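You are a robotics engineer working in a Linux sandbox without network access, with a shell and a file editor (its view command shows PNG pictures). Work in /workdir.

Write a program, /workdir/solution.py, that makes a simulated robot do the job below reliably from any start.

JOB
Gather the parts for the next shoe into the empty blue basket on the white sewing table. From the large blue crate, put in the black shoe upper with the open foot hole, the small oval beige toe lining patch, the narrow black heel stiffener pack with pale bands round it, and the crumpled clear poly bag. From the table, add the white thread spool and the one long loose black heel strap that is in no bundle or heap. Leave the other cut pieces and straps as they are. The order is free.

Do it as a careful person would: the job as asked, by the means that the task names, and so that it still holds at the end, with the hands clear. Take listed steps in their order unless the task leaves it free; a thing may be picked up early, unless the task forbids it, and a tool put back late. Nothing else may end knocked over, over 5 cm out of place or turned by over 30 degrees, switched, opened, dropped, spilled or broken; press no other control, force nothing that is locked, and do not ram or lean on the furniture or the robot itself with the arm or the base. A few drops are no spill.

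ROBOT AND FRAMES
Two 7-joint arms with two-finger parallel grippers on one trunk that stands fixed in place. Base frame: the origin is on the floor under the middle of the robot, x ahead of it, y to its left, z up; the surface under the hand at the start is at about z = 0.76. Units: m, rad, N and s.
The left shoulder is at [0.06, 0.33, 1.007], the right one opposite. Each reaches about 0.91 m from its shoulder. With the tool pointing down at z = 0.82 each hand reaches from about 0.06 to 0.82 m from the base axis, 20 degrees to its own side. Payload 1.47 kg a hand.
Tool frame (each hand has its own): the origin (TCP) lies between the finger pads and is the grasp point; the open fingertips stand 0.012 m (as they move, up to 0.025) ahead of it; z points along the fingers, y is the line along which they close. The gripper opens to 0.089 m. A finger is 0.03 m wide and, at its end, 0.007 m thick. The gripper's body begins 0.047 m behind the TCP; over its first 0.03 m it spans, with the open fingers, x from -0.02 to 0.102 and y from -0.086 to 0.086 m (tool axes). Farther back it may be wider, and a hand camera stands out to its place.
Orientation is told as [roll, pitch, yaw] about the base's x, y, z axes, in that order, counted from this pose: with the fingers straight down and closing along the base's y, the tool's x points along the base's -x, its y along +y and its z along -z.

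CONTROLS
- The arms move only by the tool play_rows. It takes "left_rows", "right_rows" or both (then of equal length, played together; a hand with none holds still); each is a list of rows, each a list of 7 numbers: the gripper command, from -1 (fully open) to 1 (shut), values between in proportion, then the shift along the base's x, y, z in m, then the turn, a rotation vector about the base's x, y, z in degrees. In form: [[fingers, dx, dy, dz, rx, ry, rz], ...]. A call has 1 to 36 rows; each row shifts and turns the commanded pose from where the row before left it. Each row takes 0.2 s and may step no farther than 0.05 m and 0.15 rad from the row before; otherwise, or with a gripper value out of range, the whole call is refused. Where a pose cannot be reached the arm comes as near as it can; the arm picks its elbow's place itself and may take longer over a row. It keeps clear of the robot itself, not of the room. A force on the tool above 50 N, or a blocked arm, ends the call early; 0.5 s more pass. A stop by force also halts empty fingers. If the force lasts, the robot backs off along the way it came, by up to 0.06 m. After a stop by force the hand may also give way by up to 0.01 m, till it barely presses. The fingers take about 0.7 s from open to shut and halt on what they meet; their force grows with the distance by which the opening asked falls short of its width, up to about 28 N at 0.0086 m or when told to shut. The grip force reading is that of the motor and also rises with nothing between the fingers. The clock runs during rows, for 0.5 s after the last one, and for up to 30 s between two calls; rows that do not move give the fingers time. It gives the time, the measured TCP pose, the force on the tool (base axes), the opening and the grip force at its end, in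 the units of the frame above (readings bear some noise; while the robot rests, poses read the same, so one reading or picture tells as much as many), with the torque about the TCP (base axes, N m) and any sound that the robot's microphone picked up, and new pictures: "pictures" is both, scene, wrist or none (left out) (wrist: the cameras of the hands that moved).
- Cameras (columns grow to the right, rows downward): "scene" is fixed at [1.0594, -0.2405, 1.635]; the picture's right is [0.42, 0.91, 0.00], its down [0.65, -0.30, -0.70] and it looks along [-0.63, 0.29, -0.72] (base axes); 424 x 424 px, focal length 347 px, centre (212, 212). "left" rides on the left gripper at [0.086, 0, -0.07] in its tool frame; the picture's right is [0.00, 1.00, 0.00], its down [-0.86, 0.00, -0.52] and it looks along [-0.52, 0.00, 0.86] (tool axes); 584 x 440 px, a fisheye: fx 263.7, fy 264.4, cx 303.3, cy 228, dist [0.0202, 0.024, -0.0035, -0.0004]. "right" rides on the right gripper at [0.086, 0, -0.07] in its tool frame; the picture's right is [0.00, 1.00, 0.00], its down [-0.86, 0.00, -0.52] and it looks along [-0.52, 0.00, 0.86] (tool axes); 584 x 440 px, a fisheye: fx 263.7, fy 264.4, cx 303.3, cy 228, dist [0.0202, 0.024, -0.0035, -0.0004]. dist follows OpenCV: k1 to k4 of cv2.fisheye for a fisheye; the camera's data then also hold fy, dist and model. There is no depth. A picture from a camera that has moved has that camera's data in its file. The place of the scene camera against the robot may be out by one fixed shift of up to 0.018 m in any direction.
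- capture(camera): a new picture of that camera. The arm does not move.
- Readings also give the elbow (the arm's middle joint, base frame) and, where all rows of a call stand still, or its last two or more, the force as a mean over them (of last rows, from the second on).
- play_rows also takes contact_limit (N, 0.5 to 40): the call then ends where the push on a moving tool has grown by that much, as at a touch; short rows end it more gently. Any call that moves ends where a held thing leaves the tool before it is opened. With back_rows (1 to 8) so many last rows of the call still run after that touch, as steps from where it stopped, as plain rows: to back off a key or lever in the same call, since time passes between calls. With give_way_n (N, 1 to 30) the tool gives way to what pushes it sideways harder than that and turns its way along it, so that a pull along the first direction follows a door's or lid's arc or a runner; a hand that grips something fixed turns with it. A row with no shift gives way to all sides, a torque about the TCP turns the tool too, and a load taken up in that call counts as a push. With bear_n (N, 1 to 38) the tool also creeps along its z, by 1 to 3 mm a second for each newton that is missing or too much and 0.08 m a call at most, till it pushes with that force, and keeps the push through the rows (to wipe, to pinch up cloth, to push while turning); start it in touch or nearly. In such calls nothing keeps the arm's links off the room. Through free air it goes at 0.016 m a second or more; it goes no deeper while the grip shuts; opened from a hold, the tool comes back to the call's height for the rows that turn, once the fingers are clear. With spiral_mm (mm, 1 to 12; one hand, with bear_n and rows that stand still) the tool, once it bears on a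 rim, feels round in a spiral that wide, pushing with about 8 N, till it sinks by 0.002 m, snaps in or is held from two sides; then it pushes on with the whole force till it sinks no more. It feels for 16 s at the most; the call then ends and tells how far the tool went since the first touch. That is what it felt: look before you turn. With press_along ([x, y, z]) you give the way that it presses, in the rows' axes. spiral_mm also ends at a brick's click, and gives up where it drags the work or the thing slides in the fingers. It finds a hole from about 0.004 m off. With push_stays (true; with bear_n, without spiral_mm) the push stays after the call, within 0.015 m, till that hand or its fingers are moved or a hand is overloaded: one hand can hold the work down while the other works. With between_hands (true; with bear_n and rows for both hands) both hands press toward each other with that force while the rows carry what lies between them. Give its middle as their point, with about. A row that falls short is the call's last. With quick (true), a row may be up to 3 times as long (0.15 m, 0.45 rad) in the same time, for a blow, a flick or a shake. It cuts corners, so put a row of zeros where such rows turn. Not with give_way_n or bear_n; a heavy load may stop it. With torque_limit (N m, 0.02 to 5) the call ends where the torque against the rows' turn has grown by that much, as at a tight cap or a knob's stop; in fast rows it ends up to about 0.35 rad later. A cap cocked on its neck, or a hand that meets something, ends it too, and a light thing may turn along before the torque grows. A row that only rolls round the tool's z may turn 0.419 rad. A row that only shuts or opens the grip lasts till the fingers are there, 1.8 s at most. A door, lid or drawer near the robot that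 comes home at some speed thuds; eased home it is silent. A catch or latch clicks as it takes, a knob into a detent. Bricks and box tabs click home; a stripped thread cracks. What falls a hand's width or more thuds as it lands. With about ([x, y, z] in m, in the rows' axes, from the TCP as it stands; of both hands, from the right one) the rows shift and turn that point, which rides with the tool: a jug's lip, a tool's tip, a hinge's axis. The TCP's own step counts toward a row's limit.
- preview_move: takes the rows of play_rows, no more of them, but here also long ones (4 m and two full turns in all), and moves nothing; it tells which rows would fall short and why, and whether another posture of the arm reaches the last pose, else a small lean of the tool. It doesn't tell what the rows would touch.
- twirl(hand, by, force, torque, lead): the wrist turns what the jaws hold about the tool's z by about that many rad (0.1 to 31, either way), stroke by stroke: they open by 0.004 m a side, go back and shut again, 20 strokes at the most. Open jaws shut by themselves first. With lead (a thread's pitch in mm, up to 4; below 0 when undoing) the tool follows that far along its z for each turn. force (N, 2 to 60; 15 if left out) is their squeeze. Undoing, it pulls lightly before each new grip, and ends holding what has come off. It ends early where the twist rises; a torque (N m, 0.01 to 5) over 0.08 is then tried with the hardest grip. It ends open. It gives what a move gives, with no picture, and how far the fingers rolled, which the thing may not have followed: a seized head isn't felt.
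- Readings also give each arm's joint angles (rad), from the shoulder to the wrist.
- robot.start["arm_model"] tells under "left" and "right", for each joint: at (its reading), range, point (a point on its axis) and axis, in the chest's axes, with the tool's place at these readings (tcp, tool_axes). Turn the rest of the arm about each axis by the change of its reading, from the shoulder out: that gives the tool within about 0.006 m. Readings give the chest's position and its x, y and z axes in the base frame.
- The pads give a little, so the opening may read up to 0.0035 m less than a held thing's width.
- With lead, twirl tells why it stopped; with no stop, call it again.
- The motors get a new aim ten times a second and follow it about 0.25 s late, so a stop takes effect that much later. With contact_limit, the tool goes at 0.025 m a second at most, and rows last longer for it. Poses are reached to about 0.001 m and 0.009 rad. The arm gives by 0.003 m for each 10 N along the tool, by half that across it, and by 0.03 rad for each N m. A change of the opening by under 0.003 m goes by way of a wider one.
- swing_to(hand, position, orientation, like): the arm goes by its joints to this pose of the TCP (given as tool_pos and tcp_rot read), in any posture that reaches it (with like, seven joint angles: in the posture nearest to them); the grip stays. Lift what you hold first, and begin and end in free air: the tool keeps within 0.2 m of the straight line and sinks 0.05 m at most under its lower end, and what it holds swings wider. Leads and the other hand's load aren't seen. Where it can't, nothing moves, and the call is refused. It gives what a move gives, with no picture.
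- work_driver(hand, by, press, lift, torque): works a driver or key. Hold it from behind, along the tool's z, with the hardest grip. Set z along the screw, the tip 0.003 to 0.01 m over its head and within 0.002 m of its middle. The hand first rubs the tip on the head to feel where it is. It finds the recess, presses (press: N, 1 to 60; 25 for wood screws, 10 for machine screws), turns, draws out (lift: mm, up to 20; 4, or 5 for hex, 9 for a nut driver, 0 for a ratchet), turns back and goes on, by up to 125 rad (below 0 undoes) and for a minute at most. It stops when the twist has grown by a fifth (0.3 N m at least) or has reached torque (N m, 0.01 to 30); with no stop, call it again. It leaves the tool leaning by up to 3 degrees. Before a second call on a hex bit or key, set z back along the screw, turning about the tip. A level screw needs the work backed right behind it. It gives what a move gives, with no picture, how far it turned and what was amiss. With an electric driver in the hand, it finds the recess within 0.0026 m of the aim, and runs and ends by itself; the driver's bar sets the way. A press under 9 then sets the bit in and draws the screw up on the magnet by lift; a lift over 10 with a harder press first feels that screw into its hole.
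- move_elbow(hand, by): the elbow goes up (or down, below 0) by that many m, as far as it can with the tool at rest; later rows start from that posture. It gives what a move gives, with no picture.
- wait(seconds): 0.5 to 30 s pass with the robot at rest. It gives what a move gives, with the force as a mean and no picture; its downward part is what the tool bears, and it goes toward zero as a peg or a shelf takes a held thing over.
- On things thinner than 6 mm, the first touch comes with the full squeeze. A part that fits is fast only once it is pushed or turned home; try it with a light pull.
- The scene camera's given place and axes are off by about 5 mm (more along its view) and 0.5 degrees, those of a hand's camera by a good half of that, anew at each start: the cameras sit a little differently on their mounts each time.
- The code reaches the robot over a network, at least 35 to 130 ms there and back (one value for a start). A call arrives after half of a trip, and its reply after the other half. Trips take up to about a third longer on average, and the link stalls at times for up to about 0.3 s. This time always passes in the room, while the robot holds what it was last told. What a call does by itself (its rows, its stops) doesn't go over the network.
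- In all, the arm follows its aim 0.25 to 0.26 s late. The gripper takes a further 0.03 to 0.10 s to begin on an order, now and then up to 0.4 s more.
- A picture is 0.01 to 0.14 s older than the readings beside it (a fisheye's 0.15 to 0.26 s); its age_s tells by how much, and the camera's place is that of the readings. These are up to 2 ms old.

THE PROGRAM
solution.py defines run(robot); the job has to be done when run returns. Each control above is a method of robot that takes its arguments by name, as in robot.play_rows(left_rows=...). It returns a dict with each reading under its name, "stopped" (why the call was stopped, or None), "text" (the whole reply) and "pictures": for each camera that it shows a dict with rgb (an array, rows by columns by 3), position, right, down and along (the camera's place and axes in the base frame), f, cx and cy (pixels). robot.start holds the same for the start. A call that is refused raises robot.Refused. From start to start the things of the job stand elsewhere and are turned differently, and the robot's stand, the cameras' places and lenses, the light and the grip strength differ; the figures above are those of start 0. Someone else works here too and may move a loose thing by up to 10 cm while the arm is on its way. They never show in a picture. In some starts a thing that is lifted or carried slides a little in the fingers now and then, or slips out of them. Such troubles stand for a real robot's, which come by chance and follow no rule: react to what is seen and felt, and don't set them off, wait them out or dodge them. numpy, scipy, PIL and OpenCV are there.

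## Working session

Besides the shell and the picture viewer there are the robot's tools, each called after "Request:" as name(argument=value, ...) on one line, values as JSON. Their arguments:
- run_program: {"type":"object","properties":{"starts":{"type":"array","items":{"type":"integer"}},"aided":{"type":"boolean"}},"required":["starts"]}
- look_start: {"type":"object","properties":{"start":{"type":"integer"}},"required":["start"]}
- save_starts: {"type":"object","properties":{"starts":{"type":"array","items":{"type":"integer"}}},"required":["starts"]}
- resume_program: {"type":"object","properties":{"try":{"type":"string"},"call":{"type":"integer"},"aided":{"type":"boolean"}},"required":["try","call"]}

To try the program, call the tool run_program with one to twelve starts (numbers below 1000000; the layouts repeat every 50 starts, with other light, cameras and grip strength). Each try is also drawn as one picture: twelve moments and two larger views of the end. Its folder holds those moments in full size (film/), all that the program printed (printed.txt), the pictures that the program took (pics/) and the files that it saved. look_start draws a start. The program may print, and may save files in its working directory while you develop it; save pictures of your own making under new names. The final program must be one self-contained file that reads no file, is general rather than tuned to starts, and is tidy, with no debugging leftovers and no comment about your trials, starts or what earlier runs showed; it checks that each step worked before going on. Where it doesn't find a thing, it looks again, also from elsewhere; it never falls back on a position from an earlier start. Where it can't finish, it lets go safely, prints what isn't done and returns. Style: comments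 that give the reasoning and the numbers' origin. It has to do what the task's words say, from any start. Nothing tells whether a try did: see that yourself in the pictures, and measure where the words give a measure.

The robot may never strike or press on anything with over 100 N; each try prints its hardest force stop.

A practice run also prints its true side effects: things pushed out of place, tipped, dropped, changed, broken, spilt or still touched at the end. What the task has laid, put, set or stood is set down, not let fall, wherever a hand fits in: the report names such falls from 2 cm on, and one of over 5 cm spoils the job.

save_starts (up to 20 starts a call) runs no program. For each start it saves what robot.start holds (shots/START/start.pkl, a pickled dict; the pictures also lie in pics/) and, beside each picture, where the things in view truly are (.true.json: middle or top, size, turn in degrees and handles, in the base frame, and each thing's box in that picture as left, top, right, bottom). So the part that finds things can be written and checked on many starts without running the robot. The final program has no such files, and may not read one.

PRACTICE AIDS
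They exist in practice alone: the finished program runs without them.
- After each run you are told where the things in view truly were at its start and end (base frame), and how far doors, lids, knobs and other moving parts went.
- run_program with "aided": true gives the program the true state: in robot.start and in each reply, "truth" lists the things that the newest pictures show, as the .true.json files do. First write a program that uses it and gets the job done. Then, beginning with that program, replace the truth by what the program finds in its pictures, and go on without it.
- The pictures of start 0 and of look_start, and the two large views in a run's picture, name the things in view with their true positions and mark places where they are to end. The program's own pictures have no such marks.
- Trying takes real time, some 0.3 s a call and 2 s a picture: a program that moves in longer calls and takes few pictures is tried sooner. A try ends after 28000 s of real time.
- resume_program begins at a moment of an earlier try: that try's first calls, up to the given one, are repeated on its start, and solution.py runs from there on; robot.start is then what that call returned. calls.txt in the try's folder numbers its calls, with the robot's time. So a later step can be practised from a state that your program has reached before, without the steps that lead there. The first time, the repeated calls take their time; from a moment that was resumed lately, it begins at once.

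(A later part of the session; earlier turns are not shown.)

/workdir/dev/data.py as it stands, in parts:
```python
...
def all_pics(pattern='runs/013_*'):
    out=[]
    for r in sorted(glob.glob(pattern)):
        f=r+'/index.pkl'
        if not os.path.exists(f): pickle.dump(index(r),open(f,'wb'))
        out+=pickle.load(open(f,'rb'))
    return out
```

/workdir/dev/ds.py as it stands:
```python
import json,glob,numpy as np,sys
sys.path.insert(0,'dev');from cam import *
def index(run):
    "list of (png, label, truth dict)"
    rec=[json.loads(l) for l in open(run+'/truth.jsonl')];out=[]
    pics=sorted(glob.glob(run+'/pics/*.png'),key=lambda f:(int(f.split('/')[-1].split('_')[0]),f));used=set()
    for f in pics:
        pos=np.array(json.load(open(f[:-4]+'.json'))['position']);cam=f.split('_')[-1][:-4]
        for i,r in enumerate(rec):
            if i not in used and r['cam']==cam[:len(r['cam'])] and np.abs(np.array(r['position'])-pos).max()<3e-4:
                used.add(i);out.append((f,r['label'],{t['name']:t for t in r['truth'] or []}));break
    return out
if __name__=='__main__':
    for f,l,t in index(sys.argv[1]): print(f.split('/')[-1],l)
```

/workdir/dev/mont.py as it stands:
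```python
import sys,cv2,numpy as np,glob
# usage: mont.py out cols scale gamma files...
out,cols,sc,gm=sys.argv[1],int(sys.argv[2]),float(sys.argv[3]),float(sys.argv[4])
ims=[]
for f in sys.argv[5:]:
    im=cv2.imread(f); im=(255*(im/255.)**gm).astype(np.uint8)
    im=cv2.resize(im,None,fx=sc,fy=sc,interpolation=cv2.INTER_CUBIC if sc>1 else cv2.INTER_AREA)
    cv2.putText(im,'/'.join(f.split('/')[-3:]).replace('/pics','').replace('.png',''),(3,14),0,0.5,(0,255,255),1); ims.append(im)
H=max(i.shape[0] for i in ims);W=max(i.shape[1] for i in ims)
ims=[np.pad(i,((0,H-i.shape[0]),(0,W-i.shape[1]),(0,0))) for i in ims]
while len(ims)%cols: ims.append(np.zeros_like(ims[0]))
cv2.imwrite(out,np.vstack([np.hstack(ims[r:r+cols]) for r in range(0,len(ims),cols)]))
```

```bash
cd /workdir && cat runs/018_start51/log.txt | cut -c1-230 | head -230
```

```text
== survey survey
1 5.6 swin r 0  [ 0.3209 -0.6259  1.2228] [  0. -25.  78.] F [-0.6, -0.4, 0.2] gap 0.0887 0.0 q [-0.1  0.3 -1.3  1.1  0.6  2.3  0.6] 
== look_in_basket check
2 9.1 swin l 0  [0.2167 0.0171 1.0794] [ -0.   0. 117.] F [-1.4, -0.6, 1.4] gap 0.0888 0.0 q [ 1.1 -0.4  0.   2.1  0.   1.4 -0. ] 
3 10.9 swin l 0  [ 0.363  -0.2725  1.0337] [  0.  21. 117.] F [0.2, -0.3, 0.3] gap 0.0888 0.2 q [ 0.9  0.4  0.3  1.4 -0.1  0.9  0.1] 
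4 11.7 play l 1 {'pictures': 'wrist'} [ 0.3632 -0.272   1.0334] [  0.  21. 117.] F [0.5, -0.2, 0.6] gap 0.0888 0.1 q [ 0.9  0.4  0.3  1.5 -0.1  0.9  0.1] 
   BASKET [ 0.3818 -0.3092] 87.4 {'basket': 0.68} true {'centre': [0.382, -0.308, 0.813], 'yaw': 88.0, 'tilt': 0} {'black': 0.0, 'beige': 0.0, 'pale': 0.0}
5 17.2 play l 18  [0.649  0.3804 0.9966] [  0.  10. 180.] F [0.1, -0.1, 0.0] gap 0.0888 0.0 q [ 0.1  0.3 -0.2  1.7  0.1  1.  -0.2] 
6 18.8 play l 1 {'pictures': 'wrist'} [0.6489 0.3813 0.9967] [  0.  10. 180.] F [0.1, -0.1, 0.8] gap 0.0888 0.0 q [ 0.1  0.3 -0.2  1.7  0.1  1.  -0.2] 
   CRATE [0.4625 0.1188] -0.030848626716813175 {'crate': np.float64(0.35340726375579834)} {'centre': [0.729, 0.197, 0.689], 'yaw': -90.0, 'tilt': 0}
== approach close white thread spool
== search search white thread spool
7 22.2 play l 11  [ 0.6785 -0.0305  0.9958] [   1.   12. -180.] F [0.1, 0.5, -0.4] gap 0.0888 0.0 q [ 0.6  0.8 -0.1  0.8 -0.   1.3  0.6] 
8 23.0 play l 1 {'pictures': 'wrist'} [ 0.6782 -0.031   0.9954] [   1.   12. -180.] F [0.4, 0.4, 0.0] gap 0.0888 0.1 q [ 0.6  0.8 -0.1  0.8 -0.   1.3  0.5] 
   FIND white thread spool (array([ 0.6459, -0.0003]), 0, 0.041, 0.041, 0.76, False) {'spool': 0.018} true {'centre': [0.643, 0.0, 0.786], 'yaw': -160.0, 'tilt': 0}
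9 28.8 swin l 0  [0.3622 0.1544 1.0799] [  0.   0. 150.] F [-0.1, 0.6, -0.7] gap 0.0888 0.0 q [ 0.5 -0.4 -0.   2.1 -0.   1.4 -0. ] 
10 31.2 swin l 0  [0.3118 0.3405 1.2527] [ -0. -40. -84.] F [0.0, -0.4, -0.6] gap 0.0888 0.1 q [-0.2 -0.5 -0.3  1.8  0.6  2.   1.4] 
11 33.5 swin r 0  [ 0.3653 -0.1577  1.0804] [   0.    0. -150.] F [-0.7, 0.0, -0.5] gap 0.0887 0.1 q [ 0.6 -0.4 -0.   2.1 -0.   1.4  0. ] 
12 35.7 swin r 0  [0.6463 0.0002 0.9993] [   2.    2. -140.] F [0.5, -0.6, 0.7] gap 0.0887 0.1 q [ 0.5  0.8 -0.   0.8 -0.   1.5 -0.2] 
13 36.8 play r 2  [ 0.6459 -0.0016  0.9215] [   1.   -2. -140.] F [0.0, -0.5, 0.5] gap 0.0887 0.0 q [ 0.5  0.8 -0.   0.9 -0.   1.4 -0.2] 
14 37.5 play r 1 {'pictures': 'wrist'} [ 0.6456 -0.001   0.9211] [   1.   -2. -140.] F [-0.7, 0.4, 0.2] gap 0.0887 0.1 q [ 0.5  0.8 -0.   0.9 -0.   1.4 -0.2] 
   FIND white thread spool (array([0.6441, 0.0014]), 0, 0.041, 0.041, 0.76, False) {'spool': 0.019} true {'centre': [0.643, 0.0, 0.786], 'yaw': -160.0, 'tilt': 0}
15 42.0 play r 5  [0.643  0.0011 0.8428] [   0.   -6. -140.] F [-0.5, 0.6, -0.2] gap 0.0748 0.1 q [ 0.5  1.  -0.   0.9 -0.   1.4 -0.2] 
16 44.8 play r 11 {'contact_limit': 4} [0.6443 0.0018 0.7905] [   0.   -6. -140.] F [-0.3, -0.6, 0.0] gap 0.0748 0.0 q [ 0.5  1.  -0.   1.  -0.   1.2 -0.2] 
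17 46.0 play r 1  [0.6445 0.0019 0.7909] [   0.   -6. -140.] F [-1.0, 0.2, -0.4] gap 0.0405 27.7 q [ 0.5  1.  -0.   1.  -0.   1.2 -0.2] 
18 47.8 play r 5  [0.6434 0.0008 0.8512] [   0.   -6. -140.] F [-0.1, 0.4, -1.1] gap 0.0405 27.7 q [ 0.5  1.  -0.   0.9 -0.   1.4 -0.2] 
19 51.9 play r 16  [ 0.3427 -0.4102  0.9595] [   0.   -6. -120.] F [0.1, -0.1, -0.2] gap 0.0405 27.9 q [ 0.2 -0.6 -0.3  2.6 -0.3  1.2 -1. ] 
== watch_basket watch
20 52.7 play l 1 {'pictures': 'wrist'} [0.3118 0.3399 1.2525] [ -0. -41. -84.] F [0.9, 0.0, -0.4] gap 0.0888 0.0 q [-0.2 -0.5 -0.3  1.8  0.6  2.   1.4] 
   BASKET [ 0.3818 -0.3092] 87.4 {'watch': 0.6} true {'centre': [0.382, -0.308, 0.813], 'yaw': 88.0, 'tilt': 0} {'black': 0.0, 'beige': 0.0, 'pale': 0.0}
21 55.3 play r 6  [ 0.3455 -0.4076  0.8309] [   0.   -6. -120.] F [0.4, -0.1, 0.4] gap 0.0405 28.4 q [ 0.1 -0.4 -0.4  2.8 -0.4  0.7 -1. ] 
22 57.7 play r 10 {'contact_limit': 2} [ 0.3447 -0.4083  0.7963] [   0.   -6. -120.] F [-0.2, 0.5, 0.4] gap 0.0405 27.8 q [ 0.1 -0.2 -0.4  2.8 -0.4  0.6 -1. ] stopped in row 9 (right hand): the force on the tool changed by as much
23 59.3 play r 4  [ 0.3447 -0.4083  0.7963] [   0.   -6. -120.] F [-0.3, -0.6, 0.2] gap 0.0546 0.0 q [ 0.1 -0.2 -0.4  2.8 -0.4  0.6 -1. ] 
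24 61.1 play r 6  [ 0.3439 -0.4075  0.8707] [   0.   -6. -120.] F [0.1, 0.2, 0.2] gap 0.0546 0.0 q [ 0.1 -0.5 -0.4  2.8 -0.3  0.9 -1. ] 
== look_in_basket check
25 64.7 play r 15  [ 0.3363 -0.3129  1.0321] [   0.   21. -176.] F [-0.6, -0.6, 0.3] gap 0.0889 0.0 q [-0.  -1.1  0.   2.7  0.1  1.1 -0.1] 
26 65.5 play r 1 {'pictures': 'wrist'} [ 0.3368 -0.3128  1.0325] [   0.   21. -176.] F [0.0, -0.2, -0.1] gap 0.0889 0.0 q [-0.  -1.1  0.   2.7  0.1  1.1 -0.1] 
   BASKET [ 0.3812 -0.3086] 88.4 {'basket': 0.7} true {'centre': [0.382, -0.308, 0.813], 'yaw': 88.0, 'tilt': 0} {'black': 0.0, 'beige': 0.0, 'pale': 0.0025}
== approach close long loose heel strap
== search search long loose heel strap
27 69.9 play r 12  [ 0.6819 -0.0333  0.9944] [  0.  10. 180.] F [0.1, 0.0, 0.0] gap 0.0889 0.1 q [ 0.3  0.7  0.4  1.  -0.3  1.3  0.6] 
28 71.5 play r 1 {'pictures': 'wrist'} [ 0.6816 -0.0322  0.9958] [  0.  10. 180.] F [0.7, 0.6, 0.8] gap 0.0889 0.1 q [ 0.3  0.7  0.4  1.  -0.3  1.3  0.6] 
   FIND long loose heel strap (array([ 0.6661, -0.0537]), -173, 0.161, 0.02, 0.76, False) {'strap': 1.0} true {'centre': [0.666, -0.054, 0.761], 'top_z': 0.761}
29 74.6 swin r 0  [ 0.3748 -0.179   1.0797] [   0.    0. -154.] F [-0.2, -0.6, 1.5] gap 0.0889 0.1 q [ 0.4 -0.4  0.   2.1  0.   1.4 -0. ] 
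30 76.9 swin r 0  [ 0.3204 -0.6228  1.2236] [  0. -25.  79.] F [-0.5, 0.9, -0.9] gap 0.0889 0.0 q [-0.1  0.3 -1.4  1.1  0.6  2.3  0.6] 
31 79.4 swin l 0  [0.3522 0.137  1.0798] [  0.  -0. 147.] F [0.2, 0.7, -0.1] gap 0.0888 0.0 q [ 0.6 -0.4  0.   2.1  0.   1.4 -0. ] 
32 81.6 swin l 0  [ 0.6463 -0.0561  0.9996] [-6.  5. 96.] F [0.1, 0.2, 0.7] gap 0.0888 0.0 q [ 0.6  0.8  0.1  0.8 -0.1  1.4 -0.9] 
33 83.2 play l 4  [ 0.6469 -0.0542  0.8729] [-2.  1. 97.] F [-0.8, -0.2, 0.1] gap 0.0888 0.0 q [ 0.6  0.9  0.   0.9 -0.   1.2 -0.9] 
34 84.0 play l 1 {'pictures': 'wrist'} [ 0.6469 -0.0543  0.873 ] [-2.  1. 97.] F [-0.3, 0.3, 0.5] gap 0.0888 0.0 q [ 0.6  0.9  0.   0.9 -0.   1.2 -0.9] 
   FIND long loose heel strap (array([ 0.6665, -0.0533]), -173, 0.161, 0.02, 0.76, False) {'strap': 1.0} true {'centre': [0.666, -0.054, 0.761], 'top_z': 0.761}
35 87.2 play l 4  [ 0.6474 -0.0559  0.8013] [-0.  0. 97.] F [-0.1, -0.8, 1.1] gap 0.0602 0.1 q [ 0.6  1.   0.   0.9 -0.   1.2 -0.9] 
36 88.9 play l 7 {'contact_limit': 3} [ 0.6467 -0.0551  0.7836] [-0.  0. 97.] F [0.9, -0.6, 1.1] gap 0.0602 0.2 q [ 0.6  1.1  0.   0.9 -0.   1.1 -0.9] stopped in row 5 (left hand): the force on the tool changed by as much as was a
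37 91.9 play l 6 {'bear_n': 4} [ 0.6481 -0.0562  0.7882] [ 0.  0. 97.] F [0.5, 0.4, 3.5] gap 0.0078 27.5 q [ 0.6  1.1  0.   0.9 -0.   1.2 -0.9] 
38 94.6 play l 5  [ 0.6468 -0.0564  0.8428] [ 0.  0. 97.] F [0.3, -0.2, -0.1] gap 0.0065 24.3 q [ 0.6  1.   0.   0.9 -0.   1.3 -0.9] 
39 99.7 play l 21  [ 0.4201 -0.2994  1.0056] [-12.  -7.  -1.] F [0.1, -0.5, 0.4] gap 0.003 27.1 q [ 0.9  0.8  0.4  0.9 -0.3  1.3 -2. ] 
== watch_basket watch
40 100.5 play r 1 {'pictures': 'wrist'} [ 0.3204 -0.6231  1.2231] [  0. -25.  79.] F [0.2, -0.2, -0.1] gap 0.0889 0.0 q [-0.1  0.3 -1.4  1.1  0.6  2.3  0.6] 
   BASKET [ 0.3812 -0.3086] 88.4 {'watch': 0.7} true {'centre': [0.382, -0.308, 0.813], 'yaw': 88.0, 'tilt': 0} {'black': 0.0, 'beige': 0.0, 'pale': 0.0025}
41 104.0 play l 8  [ 0.4192 -0.2813  0.8245] [-2. -1. -2.] F [-0.2, 0.0, 0.0] gap 0.003 27.5 q [ 0.9  1.   0.4  0.9 -0.3  1.2 -2. ] 
42 106.3 play l 10 {'contact_limit': 4} [ 0.4196 -0.2811  0.7939] [-2. -1. -2.] F [0.2, 0.6, 0.5] gap 0.003 27.8 q [ 0.9  1.1  0.4  0.9 -0.3  1.1 -2. ] stopped in row 9 (left hand): the force on the tool changed by as much as was 
43 107.9 play l 1  [ 0.4196 -0.2809  0.796 ] [-2. -1. -2.] F [0.3, -0.3, -0.3] gap 0.003 28.2 q [ 0.9  1.1  0.4  0.9 -0.3  1.1 -2. ] 
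44 109.7 play l 4  [ 0.4199 -0.2803  0.7957] [-2. -1. -2.] F [-0.4, -0.4, 0.0] gap 0.0596 0.2 q [ 0.9  1.1  0.4  0.9 -0.3  1.1 -2. ] 
45 111.5 play l 6  [ 0.419  -0.2793  0.8713] [-2. -1. -2.] F [-0.2, 0.6, -0.8] gap 0.0596 0.0 q [ 0.9  1.   0.4  0.9 -0.3  1.3 -2. ] 
== look_in_basket check
46 116.7 play l 23  [ 0.3613 -0.2676  1.0327] [  0.  22. 117.] F [0.6, -0.6, -0.2] gap 0.0889 0.0 q [ 1.   0.4  0.1  1.5 -0.1  0.9  0. ] 
47 117.5 play l 1 {'pictures': 'wrist'} [ 0.3613 -0.2677  1.0328] [  0.  22. 117.] F [0.4, 0.1, -1.5] gap 0.0889 0.0 q [ 1.   0.4  0.1  1.5 -0.1  0.9  0. ] 
   BASKET [ 0.3817 -0.3093] 87.7 {'basket': 0.69} true {'centre': [0.382, -0.308, 0.813], 'yaw': 88.0, 'tilt': 0} {'black': 0.0013, 'beige': 0.0, 'pale': 0.0018}
== approach close toe lining patch
== search search toe lining patch
48 122.0 play l 17  [0.7025 0.3093 0.9937] [  0.  10. 180.] F [0.4, -0.2, -0.5] gap 0.0889 0.0 q [ 0.3  0.5 -0.4  1.4  0.2  1.1 -0.1] 
49 122.8 play l 1 {'pictures': 'wrist'} [0.7018 0.3094 0.9934] [   0.   10. -180.] F [-0.6, -0.8, 0.5] gap 0.0889 0.1 q [ 0.3  0.5 -0.4  1.4  0.2  1.1 -0.1] 
   FIND toe lining patch (array([0.6986, 0.1947]), 180, np.float64(0.118), np.float64(0.07), 0.7190000000000001, True) {'pack': [0.584], 'patch': [[0.719, 0.118, 0.07, 0.849]]} true {'centre': [0.698, 0.194, 0.719], 'top_z': 0.719
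50 128.4 play l 19  [0.7291 0.1961 0.8327] [ 1.  0. 90.] F [-0.1, 0.6, 0.5] gap 0.0889 0.1 q [ 0.2  0.9 -0.   1.   0.   1.2 -1.4] 
51 129.2 play l 1 {'pictures': 'wrist'} [0.7281 0.1959 0.8311] [ 1. -0. 90.] F [-0.8, -0.1, -0.8] gap 0.0889 0.1 q [ 0.2  0.9 -0.   1.1  0.   1.2 -1.4] 
   FIND toe lining patch (array([0.6976, 0.1946]), 179, np.float64(0.12), np.float64(0.07), 0.7190000000000001, True) {'pack': [0.601], 'patch': [[0.719, 0.12, 0.07, 0.838]]} true {'centre': [0.698, 0.194, 0.719], 'top_z': 0.719}
52 131.7 play l 5  [0.7291 0.196  0.7544] [ 1. -0. 90.] F [0.4, -0.6, 0.2] gap 0.0695 0.1 q [ 0.2  1.  -0.   1.1  0.1  1.  -1.4] 
53 133.4 play l 7 {'contact_limit': 3} [0.7297 0.196  0.7383] [ 1.  0. 90.] F [0.3, -0.3, -0.4] gap 0.0695 0.1 q [ 0.2  1.1 -0.   1.1  0.   1.  -1.4] stopped in row 6 (left hand): the force on the tool changed by as much as was as
54 136.2 play l 6 {'bear_n': 7} [0.7303 0.1949 0.7454] [ 1.  0. 89.] F [-0.5, -1.5, 7.6] gap 0.014 26.9 q [ 0.2  1.  -0.   1.1  0.   1.  -1.4] 
55 138.1 play l 5  [0.7291 0.1964 0.799 ] [ 1. -0. 89.] F [0.2, -0.4, 0.9] gap 0.0136 27.1 q [ 0.2  1.  -0.   1.1  0.   1.1 -1.4] 
56 143.6 play l 23  [ 0.4191 -0.3429  1.005 ] [-20. -12.   0.] F [-0.3, 0.3, 1.3] gap 0.0136 26.8 q [ 0.9  0.8  0.3  0.9 -0.3  1.1 -2. ] 
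== watch_basket watch
57 144.4 play r 1 {'pictures': 'wrist'} [ 0.3204 -0.6229  1.2232] [  0. -25.  79.] F [0.5, -1.0, 0.3] gap 0.0889 0.1 q [-0.1  0.3 -1.4  1.1  0.6  2.3  0.6] 
   BASKET [ 0.3817 -0.3093] 87.7 {'watch': 0.63} true {'centre': [0.382, -0.308, 0.813], 'yaw': 88.0, 'tilt': 0} {'black': 0.0013, 'beige': 0.0, 'pale': 0.0018}
58 147.3 play l 8  [ 0.419  -0.3441  0.8204] [-13.  -8.  -1.] F [0.2, -0.8, -0.2] gap 0.0136 26.6 q [ 0.9  1.1  0.3  0.9 -0.4  0.9 -2. ] 
59 149.4 play l 10 {'contact_limit': 4} [ 0.4205 -0.343   0.7958] [-13.  -8.  -1.] F [-0.1, -0.1, 0.5] gap 0.0136 26.9 q [ 0.9  1.1  0.3  0.9 -0.4  0.9 -2. ] stopped in row 7 (left hand): the force on the tool changed by as much a
60 150.2 play l 1  [ 0.4191 -0.3431  0.7988] [-13.  -8.  -1.] F [0.0, -0.5, 0.5] gap 0.0136 26.4 q [ 0.9  1.1  0.3  0.9 -0.4  0.9 -1.9] 
61 152.0 play l 4  [ 0.4197 -0.3431  0.799 ] [-13.  -8.  -1.] F [0.7, 0.4, -0.2] gap 0.0598 0.1 q [ 0.9  1.1  0.3  0.9 -0.4  0.9 -2. ] 
62 154.7 play l 6  [ 0.4201 -0.3424  0.8728] [-13.  -8.  -1.] F [-0.6, -0.1, -1.0] gap 0.0598 0.1 q [ 0.9  1.   0.3  0.9 -0.3  1.  -2. ] 
== look_in_basket check
63 159.6 play l 21  [ 0.3601 -0.2687  1.0322] [  0.  22. 117.] F [1.0, 0.5, -0.6] gap 0.0887 0.0 q [ 1.   0.4  0.1  1.5 -0.   0.9  0. ] 
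64 161.2 play l 1 {'pictures': 'wrist'} [ 0.3602 -0.2683  1.0332] [  0.  22. 117.] F [-0.7, -0.8, -0.3] gap 0.0887 0.0 q [ 1.   0.4  0.1  1.5 -0.   0.9  0. ] 
   BASKET [ 0.3821 -0.3092] 87.7 {'basket': 0.67} true {'centre': [0.382, -0.308, 0.813], 'yaw': 88.0, 'tilt': 0} {'black': 0.0012, 'beige': 0.0047, 'pale': 0.0018}
== approach close shoe upper
== search search shoe upper
65 165.6 play l 17  [0.6989 0.3096 0.9956] [  0.  10. 180.] F [-0.7, 0.2, -0.1] gap 0.0887 0.0 q [ 0.3  0.5 -0.4  1.4  0.2  1.1 -0.1] 
66 166.4 play l 1 {'pictures': 'wrist'} [0.6989 0.3093 0.9951] [  0.  10. 180.] F [0.1, 0.2, 0.9] gap 0.0887 0.0 q [ 0.3  0.5 -0.4  1.4  0.2  1.1 -0.1] 
   FIND shoe upper (array([0.5879, 0.4218]), 79, 0.21, 0.095, 0.659, False) {'upper': [0.944]} true {'centre': [0.586, 0.403, 0.674], 'top_z': 0.691}
67 170.9 play l 15  [0.6161 0.3985 0.8044] [   0.   -0. -116.] F [0.2, 1.0, 0.9] gap 0.0887 0.0 q [ 0.4  0.6 -0.5  1.8  0.4  0.8  0.7] 
68 171.7 play l 1 {'pictures': 'wrist'} [0.6157 0.3981 0.8042] [   0.   -0. -116.] F [-0.1, 0.1, -0.6] gap 0.0887 0.0 q [ 0.4  0.6 -0.5  1.8  0.4  0.8  0.7] 
   FIND shoe upper (array([0.5866, 0.4191]), 76, 0.21, 0.095, 0.659, False) {'upper': [0.987]} true {'centre': [0.586, 0.403, 0.674], 'top_z': 0.691}
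69 173.6 play l 4  [0.613  0.3929 0.7291] [   0.   -0. -118.] F [0.1, -0.1, 1.2] gap 0.0548 0.0 q [ 0.3  0.7 -0.4  1.9  0.5  0.7  0.7] 
70 176.6 play l 13 {'contact_limit': 3} [0.6127 0.3936 0.681 ] [   0.   -0. -118.] F [-0.1, -1.0, 1.4] gap 0.0553 0.8 q [ 0.3  0.8 -0.4  1.8  0.5  0.6  0.6] stopped in row 12 (left hand): the force on the tool changed by as much a
71 178.8 play l 6 {'bear_n': 2} [0.6127 0.3931 0.6836] [   0.    0. -119.] F [0.9, -1.0, 2.6] gap 0.0017 28.1 q [ 0.3  0.8 -0.4  1.8  0.5  0.6  0.6] 
72 180.5 play l 5  [0.6114 0.3922 0.7431] [   0.   -0. -118.] F [1.2, -0.7, -1.2] gap 0.0017 28.2 q [ 0.3  0.7 -0.5  1.9  0.4  0.7  0.7] 
73 188.3 play l 35  [ 0.3993 -0.2862  1.0583] [-10.  10.  73.] F [-0.5, 0.7, -0.6] gap 0.0017 27.9 q [ 1.   0.7  0.1  0.9 -0.1  1.3 -0.8] 
== watch_basket watch
74 189.1 play r 1 {'pictures': 'wrist'} [ 0.3205 -0.6229  1.2232] [  0. -25.  79.] F [0.5, 0.0, 0.9] gap 0.0889 0.1 q [-0.1  0.3 -1.4  1.1  0.6  2.3  0.6] 
   BASKET [ 0.3821 -0.3092] 87.7 {'watch': 0.73} true {'centre': [0.382, -0.308, 0.813], 'yaw': 88.0, 'tilt': 0} {'black': 0.0012, 'beige': 0.0047, 'pale': 0.0018}
75 192.5 play l 10  [ 0.3988 -0.2859  0.8246] [-0. -0. 73.] F [-0.5, 0.5, -0.5] gap 0.0017 27.7 q [ 1.   1.   0.1  0.9 -0.1  1.2 -0.8] 
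76 194.9 play l 10 {'contact_limit': 4} [ 0.399  -0.2876  0.791 ] [ 0. -0. 73.] F [0.5, 0.6, -0.2] gap 0.0017 27.8 q [ 1.   1.1  0.   0.9 -0.   1.2 -0.8] stopped in row 9 (left hand): the force on the tool changed by as much as wa
77 195.7 play l 1  [ 0.3989 -0.2872  0.7943] [ 0. -0. 73.] F [-0.7, -0.6, 0.9] gap 0.0017 27.8 q [ 1.   1.1  0.   0.9 -0.   1.2 -0.8] 
78 197.5 play l 4  [ 0.3988 -0.2871  0.7939] [ 0. -0. 73.] F [0.0, 0.6, 0.7] gap 0.0546 0.0 q [ 1.   1.1  0.   0.9 -0.   1.2 -0.8] 
79 199.4 play l 6  [ 0.3979 -0.287   0.8693] [-1.  1. 73.] F [0.1, -0.4, 0.4] gap 0.0546 0.0 q [ 1.   1.   0.   0.9 -0.   1.3 -0.8] 
== look_in_basket check
80 202.4 play l 12  [ 0.3615 -0.269   1.0334] [ -0.  21. 117.] F [0.0, -0.7, -0.7] gap 0.0889 0.0 q [ 1.1  0.4 -0.   1.5  0.   0.9 -0. ] 
81 203.2 play l 1 {'pictures': 'wrist'} [ 0.3617 -0.269   1.0337] [ -0.  21. 117.] F [-0.7, 0.1, -0.5] gap 0.0889 0.0 q [ 1.1  0.4 -0.   1.5  0.   0.9 -0. ] 
   BASKET [ 0.3821 -0.3093] 87.7 {'basket': 0.68} true {'centre': [0.382, -0.308, 0.813], 'yaw': 88.0, 'tilt': 0} {'black': 0.0127, 'beige': 0.001, 'pale': 0.0023}
== approach close black heel stiffener pack
== search search black heel stiffener pack
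82 207.8 play l 17  [0.7012 0.3057 0.9961] [  -0.   10. -180.] F [-0.1, 0.1, -0.1] gap 0.0889 0.2 q [ 0.4  0.5 -0.5  1.4  0.3  1.1 -0.1] 
83 208.6 play l 1 {'pictures': 'wrist'} [0.7005 0.3071 0.995 ] [  -0.   10. -180.] F [-0.9, -0.5, 0.7] gap 0.0889 0.1 q [ 0.4  0.5 -0.5  1.4  0.3  1.1 -0.1] 
   FIND black heel stiffener pack (array([0.7285, 0.1996]), 0, 0.19, 0.066, 0.659, False) {'pack': [0.933]} true {'centre': [0.729, 0.197, 0.689], 'yaw': -90.0, 'tilt': 0}
84 212.4 play l 7  [0.7272 0.1995 0.8291] [   0.    0. -180.] F [0.4, 0.1, -0.9] gap 0.0889 0.0 q [ 0.4  0.9 -0.4  1.1  0.4  1.2  0. ] 
85 214.0 play l 1 {'pictures': 'wrist'} [0.7272 0.1994 0.8281] [   0.    0. -180.] F [-0.2, 0.2, 0.4] gap 0.0889 0.1 q [ 0.4  0.9 -0.4  1.1  0.4  1.2  0. ] 
   FIND black heel stiffener pack (array([0.7239, 0.1966]), 0, 0.19, 0.066, 0.659, False) {'pack': [0.947]} true {'centre': [0.729, 0.197, 0.689], 'yaw': -90.0, 'tilt': 0}
86 216.3 play l 5  [0.7245 0.1965 0.7488] [   0.    0. -180.] F [-0.6, -0.2, -0.1] gap 0.0889 0.0 q [ 0.4  1.  -0.4  1.2  0.4  1.   0. ] 
87 217.1 play l 1  [0.7243 0.2018 0.7489] [   0.    0. -180.] F [-0.7, 0.2, 0.2] gap 0.0889 0.0 q [ 0.4  1.  -0.4  1.2  0.4  1.   0. ] 
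88 218.7 play l 6 {'contact_limit': 3} [0.7234 0.2039 0.7314] [   0.    0. -180.] F [-0.9, 1.4, -0.4] gap 0.0889 0.1 q [ 0.4  1.1 -0.4  1.2  0.4  1.   0. ] stopped in row 5 (left hand): the force on the tool changed by as much as 
89 221.8 play l 12 {'bear_n': 3} [0.7234 0.2089 0.725 ] [   0.    0. -180.] F [0.7, -3.0, 1.1] gap 0.0889 0.0 q [ 0.4  1.1 -0.4  1.2  0.4  1.  -0. ] 
90 224.0 play l 8  [0.724  0.22   0.7247] [   0.    0. -180.] F [0.3, 0.0, 0.2] gap 0.0889 0.1 q [ 0.4  1.1 -0.4  1.2  0.4  1.  -0. ] 
91 225.0 play l 2 {'contact_limit': 4} [0.7237 0.2195 0.7161] [   0.    0. -180.] F [0.1, -0.1, -0.2] gap 0.0889 0.1 q [ 0.4  1.1 -0.4  1.2  0.4  0.9 -0. ] 
92 226.7 play l 1  [0.7245 0.218  0.7184] [   0.    0. -180.] F [-0.5, -2.0, 2.5] gap 0.0647 27.0 q [ 0.4  1.1 -0.4  1.2  0.4  0.9 -0. ] 
93 228.8 play l 5  [0.7234 0.219  0.7762] [   0.    0. -179.] F [-0.5, -0.2, -0.6] gap 0.0 22.7 q [ 0.4  1.  -0.4  1.2  0.4  1.   0. ] stopped in row 5 (left hand): the held thing left the tool; the commanded pose is now the 
== recover recover black heel stiffener pack
94 230.3 play l 1  [0.7234 0.2191 0.7762] [   0.    0. -179.] F [-0.6, -0.4, -0.2] gap 0.0888 0.0 q [ 0.4  1.  -0.4  1.2  0.4  1.   0. ] 
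95 232.6 play l 8  [0.7232 0.2189 0.9591] [   0.    0. -179.] F [0.0, -0.2, -0.3] gap 0.0888 0.0 q [ 0.4  0.8 -0.4  0.9  0.3  1.5  0.1] 
== look_in_basket check
96 236.6 play l 16  [ 0.3616 -0.2711  1.0334] [  0.  22. 117.] F [-0.5, 0.7, 0.2] gap 0.0888 0.1 q [ 1.1  0.4 -0.1  1.5  0.   0.9 -0. ] 
97 237.4 play l 1 {'pictures': 'wrist'} [ 0.3617 -0.2709  1.0337] [  0.  22. 117.] F [0.3, -1.2, -0.5] gap 0.0888 0.0 q [ 1.1  0.4 -0.1  1.5  0.   0.9 -0. ] 
   BASKET [ 0.3821 -0.3092] 87.6 {'basket': 0.68} true {'centre': [0.382, -0.308, 0.813], 'yaw': 88.0, 'tilt': 0} {'black': 0.0126, 'beige': 0.001, 'pale': 0.0021}
== approach close black heel stiffener pack
== search search black heel stiffener pack
98 241.8 play l 17  [0.7011 0.3045 0.9952] [ -0.  10. 180.] F [0.2, -0.5, 0.7] gap 0.0888 0.1 q [ 0.4  0.5 -0.5  1.4  0.3  1.1 -0.1] 
99 242.6 play l 1 {'pictures': 'wrist'} [0.701  0.3042 0.9951] [ -0.  10. 180.] F [0.8, -0.4, -0.6] gap 0.0888 0.1 q [ 0.4  0.5 -0.5  1.4  0.3  1.1 -0.1] 
   FIND black heel stiffener pack (array([0.7293, 0.2216]), 0, 0.19, 0.066, 0.659, False) {'pack': [0.991]} true {'centre': [0.728, 0.22, 0.689], 'yaw': -90.0, 'tilt': 0}
100 245.7 play l 7  [0.7298 0.2194 0.8285] [  0.   0. 180.] F [-0.1, -0.2, 0.7] gap 0.0888 0.1 q [ 0.4  0.9 -0.4  1.1  0.4  1.2 -0. ] 
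101 246.6 play l 1 {'pictures': 'wrist'} [0.7294 0.2193 0.8285] [  0.   0. 180.] F [-0.5, -0.9, 0.3] gap 0.0888 0.1 q [ 0.4  0.9 -0.4  1.1  0.4  1.2 -0. ] 
   FIND black heel stiffener pack (array([0.7302, 0.2201]), 1, 0.19, 0.066, 0.659, False) {'pack': [0.999]} true {'centre': [0.728, 0.22, 0.689], 'yaw': -90.0, 'tilt': 0}
102 249.1 play l 5  [0.7295 0.2188 0.7483] [   0.   -0. -179.] F [0.9, 0.2, 0.6] gap 0.0888 0.0 q [ 0.4  1.  -0.4  1.1  0.4  1.   0. ] 
103 251.1 play l 7 {'contact_limit': 4} [0.7301 0.2193 0.7162] [   0.   -0. -179.] F [0.6, 0.9, 0.2] gap 0.0888 0.0 q [ 0.4  1.1 -0.4  1.1  0.4  1.  -0. ] 
104 252.8 play l 1  [0.7299 0.2196 0.7162] [  -0.   -0. -179.] F [-0.1, 2.2, 0.3] gap 0.0653 27.8 q [ 0.4  1.1 -0.4  1.1  0.4  1.   0. ] 
105 254.6 play l 5  [0.7301 0.2184 0.7765] [  -0.   -0. -179.] F [-0.6, -0.4, -3.4] gap 0.0653 27.8 q [ 0.4  1.  -0.4  1.1  0.4  1.1  0. ] 
106 259.7 play l 22  [ 0.3523 -0.275   1.0116] [-2.  4. 88.] F [0.4, -0.5, -3.4] gap 0.0653 26.9 q [ 1.1  0.7 -0.   0.9  0.   1.4 -0.5] 
== watch_basket watch
107 260.5 play r 1 {'pictures': 'wrist'} [ 0.3206 -0.6227  1.2231] [  0. -25.  79.] F [-0.6, 0.9, -0.6] gap 0.0889 0.0 q [-0.1  0.3 -1.4  1.1  0.6  2.3  0.6] 
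   BASKET [ 0.3821 -0.3092] 87.6 {'watch': 0.66} true {'centre': [0.382, -0.308, 0.813], 'yaw': 88.0, 'tilt': 0} {'black': 0.0126, 'beige': 0.001, 'pale': 0.0021}
108 263.1 play l 7  [ 0.3492 -0.2741  0.8588] [-0.  0. 88.] F [-0.1, -0.6, -2.9] gap 0.0653 26.7 q [ 1.1  0.8 -0.   1.2  0.   1.2 -0.5] 
109 265.4 play l 10 {'contact_limit': 4} [ 0.3491 -0.2728  0.8227] [-0.  0. 88.] F [-1.0, -0.3, -1.7] gap 0.0653 27.6 q [ 1.1  0.8 -0.   1.2  0.   1.1 -0.5] stopped in row 9 (left hand): the force on the tool changed by as much as
110 267.1 play l 4  [ 0.3491 -0.2728  0.8225] [-0.  0. 88.] F [0.3, 0.0, -0.1] gap 0.0795 0.0 q [ 1.1  0.8 -0.   1.2  0.   1.1 -0.5] 
111 268.9 play l 6  [ 0.3497 -0.273   0.8963] [-0.  0. 88.] F [-0.5, 0.3, 0.0] gap 0.0795 0.1 q [ 1.1  0.8 -0.   1.1  0.   1.2 -0.5] 
== look_in_basket check
112 271.5 play l 10  [ 0.3626 -0.271   1.0345] [ -0.  21. 117.] F [-0.3, 0.4, -0.1] gap 0.0884 0.1 q [ 1.2  0.4 -0.1  1.5  0.   0.9 -0. ] 
113 272.3 play l 1 {'pictures': 'wrist'} [ 0.3625 -0.2712  1.0341] [ -0.  21. 117.] F [-0.7, 0.7, 0.4] gap 0.0884 0.0 q [ 1.2  0.4 -0.1  1.5  0.   0.9 -0. ] 
   BASKET [ 0.3819 -0.3094] 87.7 {'basket': 0.64} true {'centre': [0.382, -0.308, 0.813], 'yaw': 88.0, 'tilt': 0} {'black': 0.0272, 'beige': 0.001, 'pale': 0.0017}
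== approach close empty poly bag
== search search empty poly bag
114 277.1 play l 17  [0.6991 0.3081 0.9967] [  0.  10. 180.] F [0.2, 0.7, -0.7] gap 0.0884 0.0 q [ 0.4  0.5 -0.5  1.4  0.3  1.1 -0.1] 
115 277.9 play l 1 {'pictures': 'wrist'} [0.699  0.3072 0.9965] [  0.  10. 180.] F [-0.8, 0.3, 0.1] gap 0.0884 0.1 q [ 0.4  0.5 -0.5  1.4  0.3  1.1 -0.1] 
   FIND empty poly bag (array([0.8074, 0.2983]), 164, np.float64(0.128), np.float64(0.1), 0.659, False) {'bag': [[0.008, 0.128, 0.1, 0.756]]} true {'centre': [0.819, 0.297, 0.677], 'top_z': 0.713}
116 285.3 play l 29  [0.7829 0.295  0.8236] [  0. -16.  20.] F [-0.6, 0.8, -0.2] gap 0.0884 0.1 q [ 0.1  0.9 -0.1  1.3 -0.1  0.8 -2.7] 
117 286.1 play l 1 {'pictures': 'wrist'} [0.7829 0.2949 0.8238] [  0. -16.  20.] F [0.1, 0.5, 0.6] gap 0.0884 0.1 q [ 0.1  0.9 -0.1  1.3 -0.1  0.8 -2.7] 
   FIND empty poly bag (array([0.8216, 0.2953]), 178, np.float64(0.161), np.float64(0.109), 0.659, False) {'bag': [[0.014, 0.161, 0.109, 0.999]]} true {'centre': [0.819, 0.297, 0.677], 'top_z': 0.713}
118 289.1 play l 9  [0.795  0.2697 0.7457] [  0. -24.  40.] F [0.3, -0.6, -0.3] gap 0.0697 0.0 q [ 0.3  1.1 -0.3  1.2 -0.1  0.6 -2.1] 
119 292.8 play l 16 {'contact_limit': 3} [0.7953 0.2686 0.6832] [  0. -24.  40.] F [-0.3, 0.1, 0.8] gap 0.0697 0.0 q [ 0.3  1.2 -0.3  1.1 -0.1  0.6 -2.1] stopped in row 15 (left hand): the force on the tool changed by as much as w
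120 299.4 play l 6 {'bear_n': 2} [0.7928 0.2681 0.6886] [ -0. -24.  40.] F [0.6, 1.0, 2.9] gap 0.0025 5.8 q [ 0.3  1.2 -0.3  1.1 -0.1  0.6 -2.1] 
121 302.1 play l 10  [0.7926 0.1977 0.7479] [  0. -24.  40.] F [0.4, -0.1, -1.1] gap 0.0025 5.3 q [ 0.4  1.1 -0.3  1.1 -0.2  0.7 -2. ] 
122 307.6 play l 23  [ 0.4215 -0.2702  1.0474] [-19. -20.  47.] F [-0.2, 0.3, 0.0] gap 0.002 4.6 q [ 1.2  0.7 -0.1  0.9 -0.3  1.3 -1.2] 
== watch_basket watch
123 308.4 play r 1 {'pictures': 'wrist'} [ 0.3204 -0.6228  1.2232] [  0. -25.  79.] F [-0.4, 0.3, 0.8] gap 0.0889 0.1 q [-0.1  0.3 -1.3  1.1  0.6  2.3  0.6] 
   BASKET [ 0.3819 -0.3094] 87.7 {'watch': 0.72} true {'centre': [0.382, -0.308, 0.813], 'yaw': 88.0, 'tilt': 0} {'black': 0.0272, 'beige': 0.001, 'pale': 0.0017}
124 311.4 play l 9  [ 0.3948 -0.2984  0.8532] [-11. -22.  44.] F [0.1, -0.2, -0.4] gap 0.002 4.1 q [ 1.3  1.  -0.2  0.9 -0.3  1.2 -1.1] 
125 313.9 play l 10 {'contact_limit': 4} [ 0.3951 -0.2991  0.818 ] [-11. -21.  44.] F [-0.5, -0.1, 0.1] gap 0.002 4.2 q [ 1.3  1.  -0.2  0.9 -0.3  1.2 -1.1] stopped in row 9 (left hand): the force on the tool changed by as much as
126 314.7 play l 1  [ 0.3956 -0.2989  0.821 ] [-11. -22.  44.] F [-0.6, -0.2, 0.3] gap 0.002 4.6 q [ 1.3  1.  -0.2  0.9 -0.3  1.2 -1.1] 
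127 316.5 play l 4  [ 0.3957 -0.2989  0.8215] [-10. -22.  44.] F [2.2, 0.4, 3.3] gap 0.0591 0.0 q [ 1.3  1.1 -0.2  0.9 -0.3  1.2 -1.1] 
128 318.3 play l 6  [ 0.3951 -0.2987  0.896 ] [-10. -22.  44.] F [-0.2, -0.6, -0.9] gap 0.0599 0.1 q [ 1.3  1.  -0.1  0.8 -0.3  1.3 -1.1] 
== look_in_basket check
129 322.3 play l 17  [ 0.3619 -0.2703  1.033 ] [  0.  21. 117.] F [-0.1, -0.8, -1.0] gap 0.0884 0.0 q [ 1.2  0.4 -0.2  1.5  0.1  0.9 -0.1] 
130 323.1 play l 1 {'pictures': 'wrist'} [ 0.362  -0.2705  1.0331] [  0.  21. 116.] F [-0.5, 0.5, -0.1] gap 0.0884 0.0 q [ 1.2  0.4 -0.2  1.5  0.1  0.9 -0.1] 
   BASKET [ 0.3792 -0.3072] 88.1 {'basket': 0.64} true {'centre': [0.379, -0.305, 0.813], 'yaw': 88.0, 'tilt': 0} {'black': 0.0246, 'beige': 0.0009, 'pale': 0.0098}
== left_outside sweep
131 326.7 play l 12  [ 0.6797 -0.0316  0.9955] [  1.  12. 180.] F [-0.1, -0.1, 0.9] gap 0.0884 0.0 q [ 0.7  0.9 -0.4  0.8  0.3  1.3  0.4] 
132 327.5 play l 1 {'pictures': 'wrist'} [ 0.6805 -0.0309  0.9953] [  1.  12. 180.] F [-0.2, 0.5, 0.3] gap 0.0884 0.0 q [ 0.8  0.9 -0.4  0.8  0.3  1.3  0.4] 
133 331.0 play l 9  [0.702  0.3089 0.9967] [  0.  10. 180.] F [0.2, 0.0, 0.1] gap 0.0884 0.1 q [ 0.5  0.5 -0.6  1.4  0.3  1.1 -0.1] 
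134 332.6 play l 1 {'pictures': 'wrist'} [0.702  0.3091 0.9965] [  0.  10. 180.] F [-0.1, -0.8, 0.1] gap 0.0884 0.1 q [ 0.5  0.5 -0.6  1.4  0.3  1.1 -0.1] 
   FIND white thread spool None {'spool': 0.013} true {'centre': [0.341, -0.409, 0.79], 'yaw': -142.0, 'tilt': 0}
   FIND white thread spool None {'spool': 0.01} true {'centre': [0.341, -0.409, 0.79], 'yaw': -142.0, 'tilt': 0}
   FIND long loose heel strap None {'strap': 0.485} true {'centre': [0.428, -0.259, 0.767], 'top_z': 0.779}
   FIND long loose heel strap None {'strap': 0} true {'centre': [0.428, -0.259, 0.767], 'top_z': 0.779}
   FIND toe lining patch None {'pack': [0.125, 0.179], 'patch': [[0.76, 0.136, 0.065, 0.7]]} true {'centre': [0.433, -0.339, 0.77], 'top_z': 0.779}
   FIND toe lining patch None {'pack': [0.139, 0.075]} true {'centre': [0.433, -0.339, 0.77], 'top_z': 0.779}
   FIND shoe upper (array([0.902 , 0.3122]), 158, 0.21, 0.095, 0.659, False) {'upper': [0.723]} true {'centre': [0.421, -0.285, 0.78], 'top_z': 0.797}
   FIND black heel stiffener pack None {'pack': [0.125, 0.179]} true {'centre': [0.325, -0.261, 0.794], 'yaw': 172.0, 'tilt': 0}
   FIND black heel stiffener pack None {'pack': [0.139, 0.075]} true {'centre': [0.325, -0.261, 0.794], 'yaw': 172.0, 'tilt': 0}
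   FIND empty poly bag None {} true {'centre': [0.412, -0.262, 0.809], 'top_z': 0.844}
   FIND empty poly bag None {} true {'centre': [0.412, -0.262, 0.809], 'top_z': 0.844}
== approach close shoe upper
== search search shoe upper
135 340.7 play l 1 {'pictures': 'wrist'} [0.702  0.309  0.9966] [  0.  10. 180.] F [0.4, -0.2, -0.3] gap 0.0884 0.1 q [ 0.5  0.5 -0.6  1.4  0.3  1.1 -0.1] 
   FIND shoe upper None {'upper': [0.548, 0.208]} true {'centre': [0.421, -0.285, 0.78], 'top_z': 0.797}
136 344.5 play l 9  [ 0.6805 -0.0318  0.9965] [   1.   12. -180.] F [-0.5, -0.6, 1.0] gap 0.0884 0.2 q [ 0.8  0.9 -0.5  0.8  0.3  1.3  0.4] 
137 345.3 play l 1 {'pictures': 'wrist'} [ 0.6805 -0.032   0.9967] [   1.   12. -180.] F [-1.3, 0.8, -0.9] gap 0.0884 0.1 q [ 0.8  0.9 -0.5  0.8  0.3  1.3  0.4] 
   FIND shoe upper (array([0.9568, 0.2803]), 323, 0.21, 0.095, 0.659, False) {'upper': [0.71]} true {'centre': [0.421, -0.285, 0.78], 'top_z': 0.797}
== recover recover shoe upper
138 347.2 play l 1  [ 0.6805 -0.032   0.9968] [   1.   12. -180.] F [0.2, 0.0, 0.2] gap 0.0546 0.1 q [ 0.8  0.9 -0.5  0.8  0.3  1.3  0.4] 
== look_in_basket check
139 350.2 play l 12  [ 0.359  -0.2678  1.0335] [ -0.  21. 116.] F [-0.2, -0.3, 0.2] gap 0.0884 0.0 q [ 1.3  0.4 -0.2  1.5  0.1  0.9 -0.1] 
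140 351.0 play l 1 {'pictures': 'wrist'} [ 0.3591 -0.2677  1.0336] [ -0.  21. 116.] F [-0.5, -0.2, -0.5] gap 0.0884 0.1 q [ 1.3  0.4 -0.2  1.5  0.1  0.9 -0.1] 
   BASKET [ 0.3798 -0.3068] 87.8 {'basket': 0.65} true {'centre': [0.379, -0.305, 0.813], 'yaw': 88.0, 'tilt': 0} {'black': 0.0246, 'beige': 0.0009, 'pale': 0.0099}
== approach close shoe upper
== search search shoe upper
141 355.6 play l 17  [0.6994 0.3085 0.9955] [  0.  10. 180.] F [-0.1, 0.7, -0.1] gap 0.0884 0.0 q [ 0.5  0.5 -0.6  1.4  0.3  1.1 -0.2] 
142 356.4 play l 1 {'pictures': 'wrist'} [0.699  0.3093 0.9955] [  0.  10. 180.] F [-0.3, -0.3, 0.2] gap 0.0884 0.1 q [ 0.5  0.5 -0.6  1.4  0.3  1.1 -0.2] 
   FIND shoe upper None {'upper': [0.577, 0.224]} true {'centre': [0.421, -0.285, 0.78], 'top_z': 0.797}
143 360.2 play l 9  [ 0.6789 -0.0315  0.9942] [   1.   12. -180.] F [1.1, 0.0, -1.9] gap 0.0884 0.1 q [ 0.8  0.9 -0.5  0.8  0.3  1.3  0.4] 
144 361.0 play l 1 {'pictures': 'wrist'} [ 0.679  -0.0311  0.9943] [  1.  12. 180.] F [0.3, -1.0, -0.2] gap 0.0884 0.0 q [ 0.8  0.9 -0.5  0.8  0.3  1.3  0.4] 
   FIND shoe upper (array([0.902 , 0.3121]), 158, 0.21, 0.095, 0.659, False) {'upper': [0.728]} true {'centre': [0.421, -0.285, 0.78], 'top_z': 0.797}
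== recover recover shoe upper
145 362.9 play l 1  [ 0.679  -0.0311  0.9943] [  1.  12. 180.] F [-0.4, -0.6, 0.2] gap 0.0544 0.2 q [ 0.8  0.9 -0.5  0.8  0.3  1.3  0.4] 
== look_in_basket check
146 366.6 play l 12  [ 0.36   -0.2662  1.0322] [  0.  21. 117.] F [-0.5, -0.6, -0.1] gap 0.0883 0.1 q [ 1.4  0.4 -0.3  1.5  0.2  0.9 -0.1] 
```

```bash
cd /workdir && cat dev/data.py && python3 dev/mont.py /tmp/m.png 2 1.3 1.0 runs/018_start51/pics/008_left.png runs/018_start51/pics/014_right.png runs/018_start51/pics/132_left.png runs/018_start51/pics/134_left.png
```

```text
import sys,glob,pickle,os
sys.path.insert(0,'dev')
from ds import index
from cam import load
def all_pics(pattern='runs/013_*'):
    out=[]
    for r in sorted(glob.glob(pattern)):
        f=r+'/index.pkl'
        if not os.path.exists(f): pickle.dump(index(r),open(f,'wb'))
        out+=pickle.load(open(f,'rb'))
    return out[ WARN:0@0.023] global loadsave.cpp:275 findDecoder imread_('runs/018_start51/pics/008_left.png'): can't open/read file: check file path/integrity
Traceback (most recent call last):
  File "/workdir/dev/mont.py", line 6, in <module>
    im=cv2.imread(f); im=(255*(im/255.)**gm).astype(np.uint8)
                               ~~^~~~~
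TypeError: unsupported operand type(s) for /: 'NoneType' and 'float'
```

View /tmp/m.png

```text
The path /tmp/m.png does not exist. Please provide a valid path.
```

```bash
cd /workdir && cat dev/ds.py && cat > dev/ls2.py <<'E'
import sys
sys.path.insert(0,'dev')
from data import *
for p,l,t in all_pics(sys.argv[1]):
    if len(sys.argv)<3 or sys.argv[2] in l: print(p,l)
E
python3 dev/ls2.py runs/018_start51
```

```text
import json,glob,numpy as np,sys
sys.path.insert(0,'dev');from cam import *
def index(run):
    "list of (png, label, truth dict)"
    rec=[json.loads(l) for l in open(run+'/truth.jsonl')];out=[]
    pics=sorted(glob.glob(run+'/pics/*.png'),key=lambda f:(int(f.split('/')[-1].split('_')[0]),f));used=set()
    for f in pics:
        pos=np.array(json.load(open(f[:-4]+'.json'))['position']);cam=f.split('_')[-1][:-4]
        for i,r in enumerate(rec):
            if i not in used and r['cam']==cam[:len(r['cam'])] and np.abs(np.array(r['position'])-pos).max()<3e-4:
                used.add(i);out.append((f,r['label'],{t['name']:t for t in r['truth'] or []}));break
    return out
if __name__=='__main__':
    for f,l,t in index(sys.argv[1]): print(f.split('/')[-1],l)
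runs/018_start51/pics/000_left.png start
runs/018_start51/pics/000_right.png start
runs/018_start51/pics/000_scene.png start
runs/018_start51/pics/006_left.png check
runs/018_start51/pics/009_left.png survey
runs/018_start51/pics/011_left.png search white thread spool
runs/018_start51/pics/020_right.png close white thread spool
runs/018_start51/pics/028_left.png watch
runs/018_start51/pics/036_right.png check
runs/018_start51/pics/039_right.png search long loose heel strap
runs/018_start51/pics/047_left.png close long loose heel strap
runs/018_start51/pics/056_right.png watch
runs/018_start51/pics/065_left.png check
runs/018_start51/pics/067_left.png search toe lining patch
runs/018_start51/pics/070_left.png close toe lining patch
runs/018_start51/pics/078_right.png watch
runs/018_start51/pics/086_left.png check
runs/018_start51/pics/089_left.png search shoe upper
runs/018_start51/pics/092_left.png close shoe upper
runs/018_start51/pics/099_right.png watch
runs/018_start51/pics/107_left.png check
runs/018_start51/pics/110_left.png search black heel stiffener pack
runs/018_start51/pics/112_left.png close black heel stiffener pack
runs/018_start51/pics/126_left.png check
runs/018_start51/pics/129_left.png search black heel stiffener pack
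runs/018_start51/pics/131_left.png close black heel stiffener pack
runs/018_start51/pics/138_right.png watch
runs/018_start51/pics/144_left.png check
runs/018_start51/pics/147_left.png search empty poly bag
runs/018_start51/pics/149_left.png close empty poly bag
runs/018_start51/pics/156_right.png watch
runs/018_start51/pics/164_left.png check
runs/018_start51/pics/167_left.png sweep
runs/018_start51/pics/169_left.png sweep
runs/018_start51/pics/170_left.png search shoe upper
runs/018_start51/pics/173_left.png search shoe upper
runs/018_start51/pics/176_left.png check
runs/018_start51/pics/178_left.png search shoe upper
runs/018_start51/pics/180_left.png search shoe upper
runs/018_start51/pics/184_left.png check
runs/018_start51/pics/186_left.png search shoe upper
runs/018_start51/pics/188_left.png search shoe upper
runs/018_start51/pics/192_left.png check
runs/018_start51/pics/194_left.png search shoe upper
runs/018_start51/pics/196_left.png search shoe upper
runs/018_start51/pics/199_left.png check
```

```bash
cd /workdir && P=runs/018_start51/pics; python3 dev/mont.py /tmp/m.png 2 1.3 1.0 $P/011_left.png $P/020_right.png $P/164_left.png $P/169_left.png
```

```text
(no output)
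```

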